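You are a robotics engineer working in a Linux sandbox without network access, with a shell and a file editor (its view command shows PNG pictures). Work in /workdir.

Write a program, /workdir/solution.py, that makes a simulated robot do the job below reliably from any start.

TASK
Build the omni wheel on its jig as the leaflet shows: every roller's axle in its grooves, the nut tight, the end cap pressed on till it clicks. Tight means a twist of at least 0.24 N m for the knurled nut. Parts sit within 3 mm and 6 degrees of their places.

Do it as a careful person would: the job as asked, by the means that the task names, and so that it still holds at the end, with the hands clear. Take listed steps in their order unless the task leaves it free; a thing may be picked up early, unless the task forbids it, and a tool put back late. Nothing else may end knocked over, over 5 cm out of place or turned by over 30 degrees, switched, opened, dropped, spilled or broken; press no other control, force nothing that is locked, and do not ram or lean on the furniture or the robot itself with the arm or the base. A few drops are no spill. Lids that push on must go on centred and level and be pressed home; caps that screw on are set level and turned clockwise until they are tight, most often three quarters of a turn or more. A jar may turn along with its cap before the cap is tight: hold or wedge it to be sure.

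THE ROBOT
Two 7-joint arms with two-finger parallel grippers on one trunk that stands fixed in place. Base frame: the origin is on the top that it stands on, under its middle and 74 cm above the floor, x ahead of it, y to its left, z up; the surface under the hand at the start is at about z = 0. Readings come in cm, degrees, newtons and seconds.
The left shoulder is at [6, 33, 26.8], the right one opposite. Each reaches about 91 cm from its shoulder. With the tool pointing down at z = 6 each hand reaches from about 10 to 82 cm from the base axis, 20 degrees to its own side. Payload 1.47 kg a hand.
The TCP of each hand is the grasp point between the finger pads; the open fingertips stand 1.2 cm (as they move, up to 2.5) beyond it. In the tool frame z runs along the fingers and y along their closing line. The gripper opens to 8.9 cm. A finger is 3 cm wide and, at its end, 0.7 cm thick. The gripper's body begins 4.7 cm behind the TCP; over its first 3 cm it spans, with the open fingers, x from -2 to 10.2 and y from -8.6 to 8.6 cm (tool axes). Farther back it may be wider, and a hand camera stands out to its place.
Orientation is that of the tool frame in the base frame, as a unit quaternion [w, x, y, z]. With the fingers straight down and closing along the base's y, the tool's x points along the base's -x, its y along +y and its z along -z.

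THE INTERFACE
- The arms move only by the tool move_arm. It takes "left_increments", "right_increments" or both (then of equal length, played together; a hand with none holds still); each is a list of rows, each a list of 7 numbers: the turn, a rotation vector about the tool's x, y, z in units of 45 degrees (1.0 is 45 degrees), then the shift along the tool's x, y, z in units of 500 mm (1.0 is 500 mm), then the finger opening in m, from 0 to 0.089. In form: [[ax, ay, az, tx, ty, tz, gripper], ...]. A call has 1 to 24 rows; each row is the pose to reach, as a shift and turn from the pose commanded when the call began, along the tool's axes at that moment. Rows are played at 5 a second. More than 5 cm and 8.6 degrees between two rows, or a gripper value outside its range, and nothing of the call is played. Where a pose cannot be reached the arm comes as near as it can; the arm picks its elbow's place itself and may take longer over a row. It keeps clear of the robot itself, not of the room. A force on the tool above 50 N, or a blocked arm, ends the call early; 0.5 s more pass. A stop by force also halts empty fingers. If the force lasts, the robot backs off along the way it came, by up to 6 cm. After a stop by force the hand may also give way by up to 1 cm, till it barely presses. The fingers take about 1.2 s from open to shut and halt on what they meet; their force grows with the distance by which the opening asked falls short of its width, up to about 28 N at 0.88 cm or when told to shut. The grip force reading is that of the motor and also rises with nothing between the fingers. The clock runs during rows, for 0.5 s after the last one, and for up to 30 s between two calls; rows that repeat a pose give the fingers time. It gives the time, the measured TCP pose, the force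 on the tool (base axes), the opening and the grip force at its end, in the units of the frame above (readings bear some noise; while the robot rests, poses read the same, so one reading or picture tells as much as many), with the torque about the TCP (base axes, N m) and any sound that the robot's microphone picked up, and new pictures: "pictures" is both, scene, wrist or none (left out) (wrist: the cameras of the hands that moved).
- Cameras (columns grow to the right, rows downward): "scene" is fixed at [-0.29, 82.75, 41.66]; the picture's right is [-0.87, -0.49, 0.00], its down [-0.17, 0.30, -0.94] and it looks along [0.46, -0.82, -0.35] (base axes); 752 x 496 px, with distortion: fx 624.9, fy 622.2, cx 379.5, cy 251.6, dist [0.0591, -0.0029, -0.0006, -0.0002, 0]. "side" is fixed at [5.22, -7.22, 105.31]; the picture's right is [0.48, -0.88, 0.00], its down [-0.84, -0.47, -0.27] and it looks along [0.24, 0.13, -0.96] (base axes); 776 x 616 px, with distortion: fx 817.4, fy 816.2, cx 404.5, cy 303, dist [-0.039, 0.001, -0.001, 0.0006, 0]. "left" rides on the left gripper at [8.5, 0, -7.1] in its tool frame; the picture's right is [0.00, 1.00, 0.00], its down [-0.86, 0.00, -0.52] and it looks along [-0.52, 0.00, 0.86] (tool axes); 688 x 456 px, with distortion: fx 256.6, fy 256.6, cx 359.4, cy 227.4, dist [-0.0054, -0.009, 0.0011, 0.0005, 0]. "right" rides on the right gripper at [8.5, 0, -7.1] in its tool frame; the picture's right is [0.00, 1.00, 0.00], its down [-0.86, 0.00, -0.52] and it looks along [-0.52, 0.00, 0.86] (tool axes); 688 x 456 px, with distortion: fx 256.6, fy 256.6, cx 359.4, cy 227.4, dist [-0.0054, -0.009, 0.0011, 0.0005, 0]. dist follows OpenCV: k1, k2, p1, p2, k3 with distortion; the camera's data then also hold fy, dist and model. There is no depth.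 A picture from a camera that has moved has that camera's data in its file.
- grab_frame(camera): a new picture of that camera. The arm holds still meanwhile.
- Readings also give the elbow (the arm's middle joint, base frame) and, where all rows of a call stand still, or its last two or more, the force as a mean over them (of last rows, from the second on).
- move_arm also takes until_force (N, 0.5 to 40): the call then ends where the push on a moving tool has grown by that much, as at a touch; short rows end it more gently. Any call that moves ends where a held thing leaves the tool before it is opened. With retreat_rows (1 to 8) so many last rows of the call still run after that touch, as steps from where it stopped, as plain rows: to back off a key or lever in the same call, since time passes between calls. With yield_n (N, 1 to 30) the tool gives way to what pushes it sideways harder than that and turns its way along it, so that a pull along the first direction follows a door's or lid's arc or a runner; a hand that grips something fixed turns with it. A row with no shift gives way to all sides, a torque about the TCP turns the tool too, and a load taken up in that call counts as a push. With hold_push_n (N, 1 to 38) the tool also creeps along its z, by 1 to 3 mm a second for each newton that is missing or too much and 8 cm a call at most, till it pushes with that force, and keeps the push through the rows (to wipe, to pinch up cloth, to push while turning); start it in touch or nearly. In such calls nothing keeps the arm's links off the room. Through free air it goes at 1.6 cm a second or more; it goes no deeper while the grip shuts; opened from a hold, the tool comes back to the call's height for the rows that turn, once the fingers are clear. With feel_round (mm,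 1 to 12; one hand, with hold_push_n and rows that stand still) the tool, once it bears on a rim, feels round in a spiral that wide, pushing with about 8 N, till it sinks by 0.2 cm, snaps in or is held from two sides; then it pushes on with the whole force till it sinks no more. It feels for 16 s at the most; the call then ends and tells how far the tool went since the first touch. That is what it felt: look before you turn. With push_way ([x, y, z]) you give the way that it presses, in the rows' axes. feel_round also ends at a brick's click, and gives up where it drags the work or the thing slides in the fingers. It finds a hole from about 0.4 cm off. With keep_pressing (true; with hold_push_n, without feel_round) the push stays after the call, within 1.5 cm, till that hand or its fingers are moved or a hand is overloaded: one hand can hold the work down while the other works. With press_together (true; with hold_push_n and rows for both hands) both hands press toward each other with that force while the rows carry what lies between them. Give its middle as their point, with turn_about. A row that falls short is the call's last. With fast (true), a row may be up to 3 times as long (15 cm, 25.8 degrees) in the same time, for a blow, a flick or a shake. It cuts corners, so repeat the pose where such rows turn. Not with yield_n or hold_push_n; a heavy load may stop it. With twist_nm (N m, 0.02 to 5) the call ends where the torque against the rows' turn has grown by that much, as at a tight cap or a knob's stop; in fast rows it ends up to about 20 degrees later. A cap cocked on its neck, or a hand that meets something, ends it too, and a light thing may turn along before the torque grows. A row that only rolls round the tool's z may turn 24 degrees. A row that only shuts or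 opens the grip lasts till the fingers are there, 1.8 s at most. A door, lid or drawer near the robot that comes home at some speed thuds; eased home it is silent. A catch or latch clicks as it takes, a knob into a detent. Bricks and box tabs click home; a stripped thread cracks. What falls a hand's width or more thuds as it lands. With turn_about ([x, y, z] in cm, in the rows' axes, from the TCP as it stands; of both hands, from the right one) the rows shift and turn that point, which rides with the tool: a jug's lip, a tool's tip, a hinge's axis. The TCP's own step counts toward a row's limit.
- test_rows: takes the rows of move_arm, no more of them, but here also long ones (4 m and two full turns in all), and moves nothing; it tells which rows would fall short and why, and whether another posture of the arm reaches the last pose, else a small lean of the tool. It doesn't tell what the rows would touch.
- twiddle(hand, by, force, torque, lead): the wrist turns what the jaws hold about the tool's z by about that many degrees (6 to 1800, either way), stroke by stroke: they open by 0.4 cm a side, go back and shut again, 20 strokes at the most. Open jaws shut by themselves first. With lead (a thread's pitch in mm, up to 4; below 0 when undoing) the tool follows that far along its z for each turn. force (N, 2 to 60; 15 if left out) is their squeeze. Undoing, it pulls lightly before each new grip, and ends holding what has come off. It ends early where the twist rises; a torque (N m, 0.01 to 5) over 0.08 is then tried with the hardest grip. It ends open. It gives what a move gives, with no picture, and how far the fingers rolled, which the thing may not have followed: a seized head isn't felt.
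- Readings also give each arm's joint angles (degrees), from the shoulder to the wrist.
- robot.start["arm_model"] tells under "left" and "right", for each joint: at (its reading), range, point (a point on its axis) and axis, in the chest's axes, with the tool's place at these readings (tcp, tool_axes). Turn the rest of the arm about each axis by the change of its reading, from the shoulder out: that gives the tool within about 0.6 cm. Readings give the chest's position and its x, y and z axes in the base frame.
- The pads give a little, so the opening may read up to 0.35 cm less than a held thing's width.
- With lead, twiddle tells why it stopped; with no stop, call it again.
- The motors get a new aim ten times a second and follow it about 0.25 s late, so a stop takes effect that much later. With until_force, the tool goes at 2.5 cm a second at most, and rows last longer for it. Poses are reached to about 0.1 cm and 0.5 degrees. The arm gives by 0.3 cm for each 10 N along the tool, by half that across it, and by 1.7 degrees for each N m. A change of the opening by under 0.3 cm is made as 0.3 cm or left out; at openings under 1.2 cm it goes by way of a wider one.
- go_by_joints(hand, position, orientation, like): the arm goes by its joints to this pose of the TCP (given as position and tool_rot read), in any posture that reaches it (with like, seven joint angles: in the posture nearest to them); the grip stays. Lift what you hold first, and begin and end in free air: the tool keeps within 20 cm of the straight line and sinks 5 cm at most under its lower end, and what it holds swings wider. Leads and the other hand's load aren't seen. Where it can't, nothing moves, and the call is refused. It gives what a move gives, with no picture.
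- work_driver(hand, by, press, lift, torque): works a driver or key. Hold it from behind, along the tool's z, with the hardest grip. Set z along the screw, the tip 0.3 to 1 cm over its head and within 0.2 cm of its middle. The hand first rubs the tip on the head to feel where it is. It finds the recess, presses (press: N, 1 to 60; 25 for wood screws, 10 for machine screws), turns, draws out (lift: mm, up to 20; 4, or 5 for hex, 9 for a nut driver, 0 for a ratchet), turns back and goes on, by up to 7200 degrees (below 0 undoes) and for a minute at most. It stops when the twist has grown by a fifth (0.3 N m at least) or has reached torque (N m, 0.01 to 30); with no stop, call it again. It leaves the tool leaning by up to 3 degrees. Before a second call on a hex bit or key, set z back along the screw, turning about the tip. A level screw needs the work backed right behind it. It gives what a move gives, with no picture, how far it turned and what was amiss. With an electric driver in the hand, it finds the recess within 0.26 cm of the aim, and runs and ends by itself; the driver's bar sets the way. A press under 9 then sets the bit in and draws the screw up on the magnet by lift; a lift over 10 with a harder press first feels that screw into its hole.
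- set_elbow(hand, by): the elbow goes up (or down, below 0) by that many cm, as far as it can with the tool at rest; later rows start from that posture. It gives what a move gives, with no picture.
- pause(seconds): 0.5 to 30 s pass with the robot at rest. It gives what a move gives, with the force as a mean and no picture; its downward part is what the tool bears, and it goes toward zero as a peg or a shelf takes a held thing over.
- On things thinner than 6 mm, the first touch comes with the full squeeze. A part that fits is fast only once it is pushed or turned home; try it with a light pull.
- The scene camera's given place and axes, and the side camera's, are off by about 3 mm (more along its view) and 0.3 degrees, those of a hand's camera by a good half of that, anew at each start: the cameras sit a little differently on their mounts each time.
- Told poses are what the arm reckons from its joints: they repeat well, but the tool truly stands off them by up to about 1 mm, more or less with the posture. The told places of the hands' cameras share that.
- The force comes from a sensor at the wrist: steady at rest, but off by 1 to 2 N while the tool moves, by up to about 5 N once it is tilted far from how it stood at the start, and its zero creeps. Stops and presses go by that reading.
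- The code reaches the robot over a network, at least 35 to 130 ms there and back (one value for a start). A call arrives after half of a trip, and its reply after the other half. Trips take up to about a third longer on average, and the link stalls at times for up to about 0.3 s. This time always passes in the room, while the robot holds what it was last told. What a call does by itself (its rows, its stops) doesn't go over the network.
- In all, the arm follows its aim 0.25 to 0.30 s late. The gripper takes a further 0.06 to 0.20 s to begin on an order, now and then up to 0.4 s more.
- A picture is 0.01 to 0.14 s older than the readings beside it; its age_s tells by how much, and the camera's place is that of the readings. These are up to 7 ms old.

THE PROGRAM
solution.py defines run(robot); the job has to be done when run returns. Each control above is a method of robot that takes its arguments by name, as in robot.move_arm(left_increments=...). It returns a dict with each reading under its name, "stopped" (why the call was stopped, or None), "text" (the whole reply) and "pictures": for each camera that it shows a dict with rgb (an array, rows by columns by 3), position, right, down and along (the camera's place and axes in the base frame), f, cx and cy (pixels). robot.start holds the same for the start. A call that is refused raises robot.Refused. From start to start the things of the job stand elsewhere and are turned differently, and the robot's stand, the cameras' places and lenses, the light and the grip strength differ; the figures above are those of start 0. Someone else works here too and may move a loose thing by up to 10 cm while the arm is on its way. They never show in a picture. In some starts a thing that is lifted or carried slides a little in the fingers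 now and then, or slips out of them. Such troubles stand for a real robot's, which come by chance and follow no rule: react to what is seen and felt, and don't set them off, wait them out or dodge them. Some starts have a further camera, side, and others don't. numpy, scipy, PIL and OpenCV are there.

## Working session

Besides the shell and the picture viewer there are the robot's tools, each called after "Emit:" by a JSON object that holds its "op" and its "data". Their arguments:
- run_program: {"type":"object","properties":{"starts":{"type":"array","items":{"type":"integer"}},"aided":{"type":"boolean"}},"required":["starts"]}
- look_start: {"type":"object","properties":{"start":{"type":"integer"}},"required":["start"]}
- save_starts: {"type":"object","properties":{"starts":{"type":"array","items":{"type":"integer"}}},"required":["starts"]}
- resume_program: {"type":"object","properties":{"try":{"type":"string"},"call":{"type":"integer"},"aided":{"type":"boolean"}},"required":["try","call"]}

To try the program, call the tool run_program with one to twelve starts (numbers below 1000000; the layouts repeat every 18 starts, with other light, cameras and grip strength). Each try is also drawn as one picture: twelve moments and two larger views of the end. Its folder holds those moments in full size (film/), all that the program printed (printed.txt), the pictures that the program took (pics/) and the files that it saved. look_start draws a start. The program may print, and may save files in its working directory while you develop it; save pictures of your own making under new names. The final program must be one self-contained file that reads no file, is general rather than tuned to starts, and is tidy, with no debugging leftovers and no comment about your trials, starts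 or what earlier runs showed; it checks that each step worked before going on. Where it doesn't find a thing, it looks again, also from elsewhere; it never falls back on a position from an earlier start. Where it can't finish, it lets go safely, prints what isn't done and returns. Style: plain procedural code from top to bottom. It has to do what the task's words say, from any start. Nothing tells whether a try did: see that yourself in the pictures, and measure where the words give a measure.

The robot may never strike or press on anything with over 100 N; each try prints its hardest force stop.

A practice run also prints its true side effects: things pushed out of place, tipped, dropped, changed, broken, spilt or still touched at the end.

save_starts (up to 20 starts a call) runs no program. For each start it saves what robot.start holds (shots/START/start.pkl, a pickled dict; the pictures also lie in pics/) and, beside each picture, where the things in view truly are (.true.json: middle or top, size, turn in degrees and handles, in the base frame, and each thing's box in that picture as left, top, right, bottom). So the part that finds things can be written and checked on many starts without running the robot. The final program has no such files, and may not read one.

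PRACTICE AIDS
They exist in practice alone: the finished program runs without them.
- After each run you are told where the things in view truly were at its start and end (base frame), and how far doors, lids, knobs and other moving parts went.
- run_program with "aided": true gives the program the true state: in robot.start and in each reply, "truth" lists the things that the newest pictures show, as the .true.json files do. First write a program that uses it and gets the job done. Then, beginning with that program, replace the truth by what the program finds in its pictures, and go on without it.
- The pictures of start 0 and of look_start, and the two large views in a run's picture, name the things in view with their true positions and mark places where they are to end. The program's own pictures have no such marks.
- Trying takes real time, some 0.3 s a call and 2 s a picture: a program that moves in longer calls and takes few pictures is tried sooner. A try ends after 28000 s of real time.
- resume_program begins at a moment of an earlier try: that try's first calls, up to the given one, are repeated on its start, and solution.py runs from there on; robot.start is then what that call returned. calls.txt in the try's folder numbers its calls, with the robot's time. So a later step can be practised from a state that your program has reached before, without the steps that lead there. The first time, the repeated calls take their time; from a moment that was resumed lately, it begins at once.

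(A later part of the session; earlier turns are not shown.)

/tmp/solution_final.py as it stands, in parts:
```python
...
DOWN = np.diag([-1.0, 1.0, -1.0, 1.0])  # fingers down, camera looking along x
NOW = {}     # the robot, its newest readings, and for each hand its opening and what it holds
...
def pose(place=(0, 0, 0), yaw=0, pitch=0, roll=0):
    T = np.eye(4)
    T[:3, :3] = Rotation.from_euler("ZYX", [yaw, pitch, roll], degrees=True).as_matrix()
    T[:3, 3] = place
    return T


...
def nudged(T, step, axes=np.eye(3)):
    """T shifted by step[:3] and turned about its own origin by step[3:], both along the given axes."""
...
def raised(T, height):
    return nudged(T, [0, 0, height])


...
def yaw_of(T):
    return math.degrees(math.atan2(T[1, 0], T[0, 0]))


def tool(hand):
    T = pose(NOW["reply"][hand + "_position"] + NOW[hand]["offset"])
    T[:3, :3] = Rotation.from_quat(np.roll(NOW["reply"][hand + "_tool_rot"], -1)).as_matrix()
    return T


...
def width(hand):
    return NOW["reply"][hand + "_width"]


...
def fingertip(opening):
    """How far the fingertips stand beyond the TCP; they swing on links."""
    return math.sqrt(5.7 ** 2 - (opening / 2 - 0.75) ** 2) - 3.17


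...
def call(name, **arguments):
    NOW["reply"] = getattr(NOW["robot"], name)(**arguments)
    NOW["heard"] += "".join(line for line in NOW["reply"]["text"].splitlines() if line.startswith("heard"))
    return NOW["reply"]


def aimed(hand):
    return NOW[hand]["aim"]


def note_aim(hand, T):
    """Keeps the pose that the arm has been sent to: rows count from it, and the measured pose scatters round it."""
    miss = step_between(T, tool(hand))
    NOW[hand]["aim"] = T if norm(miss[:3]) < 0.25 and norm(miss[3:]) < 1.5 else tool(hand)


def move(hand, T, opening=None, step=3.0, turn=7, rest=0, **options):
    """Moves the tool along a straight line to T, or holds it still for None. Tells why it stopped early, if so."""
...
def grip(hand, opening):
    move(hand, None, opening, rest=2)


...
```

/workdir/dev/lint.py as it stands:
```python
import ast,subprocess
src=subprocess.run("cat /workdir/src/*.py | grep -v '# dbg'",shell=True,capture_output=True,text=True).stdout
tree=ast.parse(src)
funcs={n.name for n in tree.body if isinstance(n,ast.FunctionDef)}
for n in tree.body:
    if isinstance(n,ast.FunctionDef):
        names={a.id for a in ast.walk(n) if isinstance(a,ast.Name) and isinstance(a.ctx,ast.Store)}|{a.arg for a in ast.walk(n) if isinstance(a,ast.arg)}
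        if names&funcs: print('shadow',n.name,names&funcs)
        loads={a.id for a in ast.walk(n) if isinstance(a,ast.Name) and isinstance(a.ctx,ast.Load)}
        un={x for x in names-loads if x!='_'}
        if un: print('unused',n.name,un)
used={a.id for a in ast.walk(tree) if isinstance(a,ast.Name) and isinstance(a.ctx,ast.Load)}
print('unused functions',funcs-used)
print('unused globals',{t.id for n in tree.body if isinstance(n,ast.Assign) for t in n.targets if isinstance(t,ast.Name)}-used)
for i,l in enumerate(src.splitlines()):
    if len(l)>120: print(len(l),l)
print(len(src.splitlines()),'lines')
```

Emit:
{"op": "resume_program", "data": {"try": "053_start312", "call": 573, "aided": true}}

```text
start 312: the program ran to its end; ended at 1263 s after 11 calls; force stops 0; side effects: none; picture: runs/054_start312/film.png
truly, at the start (base frame, cm): drive hub middle [41.3, -7.1, 4.5], turned 114.0 degrees; inner spider middle [10.4, -18.4, 0.8], turned -94.0 degrees; middle spider middle [36.2, -20.0, 1.5], turned -110.0 degrees; outer spider middle [32.7, -45.6, 0.5], turned -10.0 degrees; clamp washer middle [44.8, 13.5, 1.2], turned -78.0 degrees; roller middle [12.0, -4.5, 1.4], turned 140.0 degrees; roller middle [24.5, 18.3, 2.0], turned -90.0 degrees; roller middle [36.8, 1.4, 1.4], turned -15.0 degrees; roller middle [25.5, -9.0, 2.2], turned 95.0 degrees; roller middle [33.2, 23.7, 2.0], turned -87.0 degrees; roller middle [14.4, 17.8, 1.4], turned -78.0 degrees; roller middle [33.6, 14.5, 2.0], turned -87.0 degrees; roller middle [14.5, 3.0, 1.4], turned -66.0 degrees; knurled nut middle [42.4, -0.3, 0.7], turned -176.0 degrees; end cap middle [30.7, 2.8, 0.8], turned -69.0 degrees; washer rest middle [44.8, 13.5, 0.9], turned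 -78.0 degrees
truly, at the end (base frame, cm): drive hub middle [29.0, -4.5, 7.3], turned 87.0 degrees; inner spider middle [29.0, -4.5, 4.2], turned -94.0 degrees; middle spider middle [29.0, -4.5, 6.5], turned -94.0 degrees; outer spider middle [29.0, -4.5, 8.4], turned -4.0 degrees; clamp washer middle [29.0, -4.5, 9.1], turned 82.0 degrees; roller middle [32.7, -1.3, 7.8], turned -139.0 degrees; roller middle [25.8, -0.8, 7.8], turned -49.0 degrees; roller middle [29.4, 0.3, 4.9], turned -94.0 degrees; roller middle [28.7, -9.4, 4.9], turned 86.0 degrees; roller middle [32.1, -8.2, 7.8], turned -49.0 degrees; roller middle [25.3, -7.6, 7.8], turned -139.0 degrees; roller middle [33.9, -4.9, 4.9], turned 176.0 degrees; roller middle [24.2, -4.2, 4.9], turned 176.0 degrees; knurled nut middle [29.0, -4.5, 10.0], turned 149.0 degrees; end cap middle [29.0, -4.5, 11.8], turned -74.0 degrees; roller holder middle [24.5, 16.0, 1.1], turned -90.0 degrees
[('drive hub', 91.0, 7.3), ('outer spider', 0.0, 8.4), ('knurled nut', 160.0, 10.0), ('end cap', -70.0, 11.8)]
0.24 the twist at the wrist rose to the torque asked for ['fingers rolled: 2.0']
[('drive hub', 86.0, 7.3), ('outer spider', -5.0, 8.4), ('knurled nut', 150.0, 10.0), ('end cap', -74.0, 11.8)]
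0.24 the twist at the wrist rose to the torque asked for ['fingers rolled: 1.0']
[('drive hub', 85.0, 7.3), ('outer spider', -6.0, 8.4), ('knurled nut', 147.0, 10.0), ('end cap', -75.0, 11.8)]
0.3 the twist at the wrist rose to the torque asked for ['fingers rolled: 1.0']
[('drive hub', 87.0, 7.3), ('outer spider', -4.0, 8.4), ('knurled nut', 149.0, 10.0), ('end cap', -74.0, 11.8)]
```

```bash
cd /workdir && cp /tmp/solution_final.py solution.py && cmp solution.py runs/053_start312/solution.py && echo restored
```

```text
restored
```

```bash
cd /workdir && cp /tmp/solution_final.py /tmp/probe.py && cat >> /tmp/probe.py <<'EOF'


def run(robot):
    def truth():
        r = robot.grab_frame(camera="scene")
        y = {u["name"]: u["yaw"] for u in r["truth"]}
        return "nut %s hub %s rel %s" % (y["knurled nut"], y["drive hub"], y["knurled nut"] - y["drive hub"])
    NOW.update(robot=robot, reply=robot.start, heard="")
    hand = "right"
    NOW[hand] = {"opening": 5.0, "offset": np.zeros(3), "thing": None}
    call("go_by_joints", hand=hand, position=[29.0, -4.5, 22], orientation=[0, 0, 1, 0], like=[25, -10, 0, 130, 0, 60, -150])
    note_aim(hand, tool(hand))
    move(hand, pose([29.0, -4.5, 17], -5) @ DOWN)
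    move(hand, pose([29.0, -4.5, 9.9 + fingertip(3.2)], -5) @ DOWN, step=0.3, until_force=6)
    call("pause", seconds=1)
    print("free", NOW["reply"]["right_wrist_torque"], truth())
    grip(hand, 2.2)
    print("gripped", NOW["reply"]["right_wrist_torque"], width(hand), truth())
    for k in range(26):
        move(hand, nudged(aimed(hand), [0, 0, 0, 0, 0, -0.7]), rest=2)
        m = NOW["reply"]["right_wrist_torque"][2]
        print(k, "yaw %.1f" % yaw_of(tool(hand) @ DOWN), m, width(hand), truth())
        if abs(m) > 0.55:
            break
    grip(hand, 5)
    move(hand, raised(aimed(hand), 10))
EOF
cp /tmp/probe.py solution.py
```

```text
(no output)
```

Emit:
{"op": "resume_program", "data": {"try": "053_start312", "call": 573, "aided": true}}

```text
start 312: the program ran to its end; ended at 1263 s after 61 calls; force stops 0; side effects: none; picture: runs/055_start312/film.png
truly, at the start (base frame, cm): drive hub middle [41.3, -7.1, 4.5], turned 114.0 degrees; inner spider middle [10.4, -18.4, 0.8], turned -94.0 degrees; middle spider middle [36.2, -20.0, 1.5], turned -110.0 degrees; outer spider middle [32.7, -45.6, 0.5], turned -10.0 degrees; clamp washer middle [44.8, 13.5, 1.2], turned -78.0 degrees; roller middle [12.0, -4.5, 1.4], turned 140.0 degrees; roller middle [24.5, 18.3, 2.0], turned -90.0 degrees; roller middle [36.8, 1.4, 1.4], turned -15.0 degrees; roller middle [25.5, -9.0, 2.2], turned 95.0 degrees; roller middle [33.2, 23.7, 2.0], turned -87.0 degrees; roller middle [14.4, 17.8, 1.4], turned -78.0 degrees; roller middle [33.6, 14.5, 2.0], turned -87.0 degrees; roller middle [14.5, 3.0, 1.4], turned -66.0 degrees; knurled nut middle [42.4, -0.3, 0.7], turned -176.0 degrees; end cap middle [30.7, 2.8, 0.8], turned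 -69.0 degrees; washer rest middle [44.8, 13.5, 0.9], turned -78.0 degrees
truly, at the end (base frame, cm): drive hub middle [29.0, -4.5, 7.3], turned 85.0 degrees; inner spider middle [29.0, -4.5, 4.2], turned -97.0 degrees; middle spider middle [29.0, -4.5, 6.5], turned -97.0 degrees; outer spider middle [29.0, -4.5, 8.4], turned -7.0 degrees; clamp washer middle [29.0, -4.5, 9.1], turned 77.0 degrees; roller middle [32.8, -1.5, 7.8], turned -142.0 degrees; roller middle [26.0, -0.7, 7.8], turned -52.0 degrees; roller middle [29.6, 0.3, 4.9], turned -97.0 degrees; roller middle [28.5, -9.3, 4.9], turned 83.0 degrees; roller middle [31.9, -8.4, 7.8], turned -52.0 degrees; roller middle [25.2, -7.4, 7.8], turned -142.0 degrees; roller middle [33.8, -5.1, 4.9], turned 173.0 degrees; roller middle [24.2, -4.0, 4.9], turned 173.0 degrees; knurled nut middle [29.0, -4.5, 10.0], turned 148.0 degrees; end cap middle [29.0, -4.5, 11.8], turned -75.0 degrees; roller holder middle [24.5, 16.0, 1.1], turned -90.0 degrees
free [-0.07, -0.01, 0.02] nut 160.0 hub 91.0 rel 69.0
gripped [-0.09, 0.0, 0.03] 3.28 nut 160.0 hub 91.0 rel 69.0
0 yaw -5.5 0.05 3.28 nut 159.0 hub 90.0 rel 69.0
1 yaw -6.1 0.06 3.28 nut 159.0 hub 90.0 rel 69.0
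2 yaw -7.1 0.04 3.28 nut 158.0 hub 89.0 rel 69.0
3 yaw -7.5 0.05 3.28 nut 157.0 hub 88.0 rel 69.0
4 yaw -8.3 0.07 3.28 nut 157.0 hub 87.0 rel 70.0
5 yaw -8.9 0.06 3.28 nut 156.0 hub 87.0 rel 69.0
6 yaw -9.5 0.06 3.28 nut 155.0 hub 86.0 rel 69.0
7 yaw -10.6 0.06 3.28 nut 154.0 hub 85.0 rel 69.0
8 yaw -11.1 0.14 3.28 nut 154.0 hub 85.0 rel 69.0
9 yaw -11.6 0.29 3.28 nut 153.0 hub 84.0 rel 69.0
10 yaw -12.1 0.37 3.28 nut 153.0 hub 84.0 rel 69.0
11 yaw -12.6 0.44 3.28 nut 152.0 hub 84.0 rel 68.0
12 yaw -13.3 0.48 3.28 nut 152.0 hub 84.0 rel 68.0
13 yaw -14.0 0.51 3.28 nut 151.0 hub 84.0 rel 67.0
14 yaw -14.8 0.51 3.28 nut 151.0 hub 84.0 rel 67.0
15 yaw -15.4 0.52 3.28 nut 150.0 hub 84.0 rel 66.0
16 yaw -16.2 0.51 3.28 nut 150.0 hub 84.0 rel 66.0
17 yaw -16.9 0.51 3.28 nut 149.0 hub 84.0 rel 65.0
18 yaw -17.5 0.52 3.32 nut 149.0 hub 84.0 rel 65.0
19 yaw -18.3 0.49 3.32 nut 149.0 hub 84.0 rel 65.0
20 yaw -19.0 0.5 3.32 nut 148.0 hub 84.0 rel 64.0
21 yaw -19.7 0.49 3.32 nut 148.0 hub 84.0 rel 64.0
22 yaw -20.4 0.45 3.32 nut 148.0 hub 84.0 rel 64.0
23 yaw -21.1 0.5 3.32 nut 148.0 hub 84.0 rel 64.0
24 yaw -21.8 0.48 3.32 nut 147.0 hub 84.0 rel 63.0
25 yaw -22.1 0.53 3.32 nut 147.0 hub 84.0 rel 63.0
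```

```bash
cd /workdir && cp /tmp/solution_final.py solution.py && cmp solution.py runs/053_start312/solution.py && echo restored; grep -h "  truth \|turned back\|askew" runs/04[4-5]_*/log.txt | cut -c1-200 | head -70
```

```text
restored
[710 t1426 r2080]   truth [('drive hub', 86.0), ('knurled nut', 35.0)]
[710 t1426 r2080]   askew -4.6 | true-est [ 0.01  0.01 -0.04] dyaw -0.4 tilt 0
[714 t1440 r2100]   turned back None F [-0.2, 0.1, 0.6] M [0.0, -0.03, -0.05] w 3.15 7.1
[720 t1447 r2110]   askew -2.4 | true-est [ 0.03 -0.   -0.04] dyaw 0.4 tilt 0
[724 t1459 r2127]   turned back None F [0.1, 0.0, 0.0] M [-0.02, 0.01, -0.04] w 3.15 6.3
[730 t1464 r2136]   askew 0.1 | true-est [ 0.03  0.02 -0.04] dyaw -0.1 tilt 0
[730 t1464 r2136]   truth [('drive hub', 90.0), ('knurled nut', 40.0)]
[514 t1016 r1463]   truth [('drive hub', -5.0), ('knurled nut', -171.0)]
[514 t1016 r1463]   askew -5.2 | true-est [-0.01 -0.06 -0.04] dyaw 0.1 tilt 0
[518 t1031 r1507]   turned back None F [0.0, -0.3, 0.3] M [0.06, -0.01, -0.03] w 3.17 9.9
[524 t1038 r1532]   askew -0.9 | true-est [-0.   -0.06 -0.04] dyaw -0.2 tilt 0
[524 t1038 r1532]   truth [('drive hub', 0.0), ('knurled nut', -167.0)]
[558 t1069 r1631]   truth [('drive hub', -94.0), ('knurled nut', -166.0)]
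[558 t1069 r1631]   askew -4.2 | true-est [ 0.01  0.   -0.04] dyaw 0.1 tilt 0
[562 t1083 r1651]   turned back None F [0.2, 0.4, 0.2] M [-0.09, 0.04, -0.05] w 3.16 10.3
[568 t1090 r1663]   askew -0.9 | true-est [ 0.01  0.01 -0.04] dyaw -0.1 tilt 0
[568 t1090 r1663]   truth [('drive hub', -90.0), ('knurled nut', -163.0)]
[545 t1103 r1652]   truth [('drive hub', -92.0), ('knurled nut', -138.0)]
[545 t1103 r1652]   askew -3.0 | true-est [ 0.04 -0.07 -0.04] dyaw 0.1 tilt 0
[549 t1115 r1669]   turned back None F [0.5, -0.7, -0.2] M [0.07, 0.07, -0.06] w 3.12 7.6
[555 t1121 r1679]   askew 0.1 | true-est [ 0.01 -0.02 -0.04] dyaw 0.1 tilt 0
[555 t1121 r1679]   truth [('drive hub', -89.0), ('knurled nut', -135.0)]
[531 t1067 r1512]   truth [('drive hub', 85.0), ('knurled nut', 149.0)]
[531 t1067 r1512]   askew -5.2 | true-est [ 0.02  0.03 -0.04] dyaw 0.4 tilt 0
[535 t1082 r1571]   turned back None F [0.3, -1.6, 0.2] M [0.24, 0.03, -0.04] w 3.16 11.0
[541 t1087 r1589]   askew -1.0 | true-est [ 0.03  0.05 -0.04] dyaw 0.2 tilt 0
[541 t1087 r1589]   truth [('drive hub', 89.0), ('knurled nut', 153.0)]
[567 t1141 r1684]   truth [('drive hub', 85.0), ('knurled nut', -123.0)]
[567 t1141 r1684]   askew -5.5 | true-est [-0.02 -0.06 -0.04] dyaw -0.6 tilt 0
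[571 t1155 r1703]   turned back None F [-0.2, 0.6, -0.1] M [-0.1, -0.03, -0.05] w 3.17 7.1
[577 t1161 r1713]   askew -1.5 | true-est [-0.01 -0.05 -0.04] dyaw -0.7 tilt 0
[577 t1161 r1713]   truth [('drive hub', 89.0), ('knurled nut', -119.0)]
[644 t1330 r1960]   truth [('drive hub', -95.0), ('knurled nut', -4.0)]
[644 t1330 r1960]   askew -6.5 | true-est [-0.01 -0.04 -0.04] dyaw -0.4 tilt 0
[648 t1347 r1989]   turned back None F [-0.4, 1.8, 3.3] M [-0.07, -0.02, -0.05] w 3.16 13.1
[654 t1353 r2000]   askew -1.4 | true-est [ 0.04  0.01 -0.04] dyaw 0.4 tilt 0
[654 t1353 r2000]   truth [('drive hub', -90.0), ('knurled nut', 1.0)]
[500 t1018 r1664]   truth [('drive hub', -95.0), ('knurled nut', -45.0)]
[500 t1018 r1664]   askew -6.2 | true-est [ 0.01 -0.04 -0.04] dyaw 0.4 tilt 0
[504 t1034 r1690]   turned back None F [-0.1, -0.3, 0.6] M [0.02, -0.01, -0.05] w 3.16 11.3
[510 t1039 r1700]   askew -0.6 | true-est [ 0.03 -0.04 -0.04] dyaw -0.2 tilt 0
[510 t1039 r1700]   truth [('drive hub', -89.0), ('knurled nut', -39.0)]
[504 t1050 r1555]   truth [('drive hub', -92.0), ('knurled nut', 168.0)]
[504 t1050 r1555]   askew -2.8 | true-est [ 0.   -0.03 -0.04] dyaw -0.4 tilt 0
[508 t1064 r1595]   turned back None F [0.0, 0.5, 0.5] M [-0.08, 0.0, -0.05] w 3.32 12.1
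[514 t1069 r1617]   askew 0.1 | true-est [ 0.01  0.01 -0.04] dyaw -0.3 tilt 0
[514 t1069 r1617]   truth [('drive hub', -89.0), ('knurled nut', 171.0)]
```

```bash
cd /workdir && sed -n 1,24p solution.py && grep -n "#" solution.py | cut -c1-170 && grep -n -i "start [0-9]\|trial\b.*run\|earlier run\|debug\|todo\|print(" solution.py | cut -c1-170; python3 dev/lint.py; for d in runs/053_start3*; do cmp -s solution.py $d/solution.py || echo differs $d; done; cat runs/053_start3*/printed.txt | sort | uniq -c
```

```text
"""Builds the omni wheel on its jig. Lengths are in cm, angles in degrees, poses are 4 x 4 matrices."""
import functools
import itertools
import math

import cv2
import numpy as np
from numpy.linalg import inv, norm
from scipy.spatial import cKDTree
from scipy.spatial.transform import Rotation

HANDS = ("left", "right")
DOWN = np.diag([-1.0, 1.0, -1.0, 1.0])  # fingers down, camera looking along x
NOW = {}     # the robot, its newest readings, and for each hand its opening and what it holds
ARM = {}     # kinematics of each arm
MOUNT = {}   # pose of each hand's camera in its tool frame
ROOM = {}    # the wall on the right and the leaflet
THINGS = []  # what has been found: kind, pose, and whether it is built in
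TRIED = []   # grips that have been tried: hand and tool pose


# ---------------------------------------------------------------- poses

def pose(place=(0, 0, 0), yaw=0, pitch=0, roll=0):
13:DOWN = np.diag([-1.0, 1.0, -1.0, 1.0])  # fingers down, camera looking along x
14:NOW = {}     # the robot, its newest readings, and for each hand its opening and what it holds
15:ARM = {}     # kinematics of each arm
16:MOUNT = {}   # pose of each hand's camera in its tool frame
17:ROOM = {}    # the wall on the right and the leaflet
18:THINGS = []  # what has been found: kind, pose, and whether it is built in
19:TRIED = []   # grips that have been tried: hand and tool pose
22:# ---------------------------------------------------------------- poses
88:# ---------------------------------------------------------------- shapes of the parts and the gripper
91:SEAT = 4.84  # from the wheel's axis to a roller's axle
120:# Each thing as flat slabs (outline, bottom, top, hole) and turned pieces (radius against height, bore).
210:    if kind in ("washer", "hub"):  # steel mirrors what is around it, which wipes out the edges at its foot
254:# ---------------------------------------------------------------- arms
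256:# Balls that enclose the right arm (the left is its mirror): link, place from the shoulder at zero angles, radius.
265:BERTH = np.r_[np.full(len(RADII) - 3, 2.4), 3.9, 3.9, 2.4]  # what the robot keeps between these and its other arm
266:HIGH = 20   # height of the TCP at which a hand and its load pass over everything on the table
267:REAR = -24  # the elbows stay ahead of this x
268:MAST = (-0.6, 0)  # foot of the robot's camera mast
269:BOARD = np.array([-0.81, 0, 0.587])  # the way that the leaflet faces
375:    cost += np.maximum(0, abs(chain[0][:, 1]) - 60) / 3  # the upper arm far from upright
532:    if clear and joints(hand)[5] < 0:  # a wrist that is bent the wrong way only comes round in short swings
540:# ---------------------------------------------------------------- pictures
542:FULL = np.float32(16384)  # stands for 1 in the 16-bit images that a view keeps
643:# ---------------------------------------------------------------- fitting shapes to pictures
743:# ---------------------------------------------------------------- finding things on the table
747:# Faces seen from above (height, outlines), the turn after which they repeat, and the height of the thing's origin.
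760:# Parts that may have toppled: the height of their origin and the tilt of their axis when they lie, their half profile.
874:        if best[0] < 0.55:  # it may lie on something
881:        if len(views) > 1 and kind in GRIPS and (best[0] < 0.6 or aloft):  # it may lean on something
908:    alike = 0.04 * (kind == "nut")  # its two faces look alike
913:# ---------------------------------------------------------------- survey
919:VIEWPOINTS = (31, 0, 26), (22, 0, 26), (28, 180, 10), (16, 0, 40)  # x, turn and lean of the hands for a row of looks
920:SURE = 0.38   # agreement from which a thing counts as seen
921:CLEAR = 0.48  # agreement times score from which a find needs no look from elsewhere
1007:    ROOM.update(wall=-53.0, leaflet=pose([43, 0, 0]))  # narrow bounds for the arms until the room is measured
1062:# ---------------------------------------------------------------- picking up
1064:# Width between the fingers, height of the grip on the part, how far the fingertips go beyond it, and turns.
1075:AXLE = 6.0    # a roller that is hemmed in can be taken by the ends of its axle
1077:REGRIP = 40   # cost of having to put a part down and take it anew
1105:    if kind == "washer":  # it may hang aslant on the pin of its rest
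1110:    if "spider" in kind:  # leaning fingers reach the floors of the notches with one corner
1279:        move(hand, nudged(aimed(hand), [4, 0, 1]), step=1)  # out from under the plate on the mast
1491:# ---------------------------------------------------------------- building in
1494:# Height of each part when built in, height above that at which it first meets the wheel, and at which it is let go.
1516:    for _ in range(1 + bool(built("washer"))):  # turning the nut takes the wheel along
1651:            check_seat(thing, seat(*thing["step"]), views, 0.75 * SURE)  # what fell may hide a part of it
1753:        if stuck > 2 and kind in ("nut", "cap"):  # it must be upside down
1760:# ---------------------------------------------------------------- the job
1850:        if "dropped by" in NOW:  # what fell may have hit the wheel
1234:    print(f"The {thing['kind']} has slipped out of the fingers; looking for it.")
1822:        print(f"The {kind} is upside down; turning it over.")
1865:        print("Stopped:", trouble)
1870:    print("Not built in: " + ", ".join(kind for kind, _ in steps_left()) if steps_left() else "The wheel is built.")
unused functions {'run'}
unused globals set()
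1870 lines
      1 The hub has slipped out of the fingers; looking for it.
      1 The inner spider has slipped out of the fingers; looking for it.
      1 The middle spider has slipped out of the fingers; looking for it.
      1 The outer spider has slipped out of the fingers; looking for it.
      1 The roller has slipped out of the fingers; looking for it.
      1 The washer has slipped out of the fingers; looking for it.
     12 The wheel is built.
```

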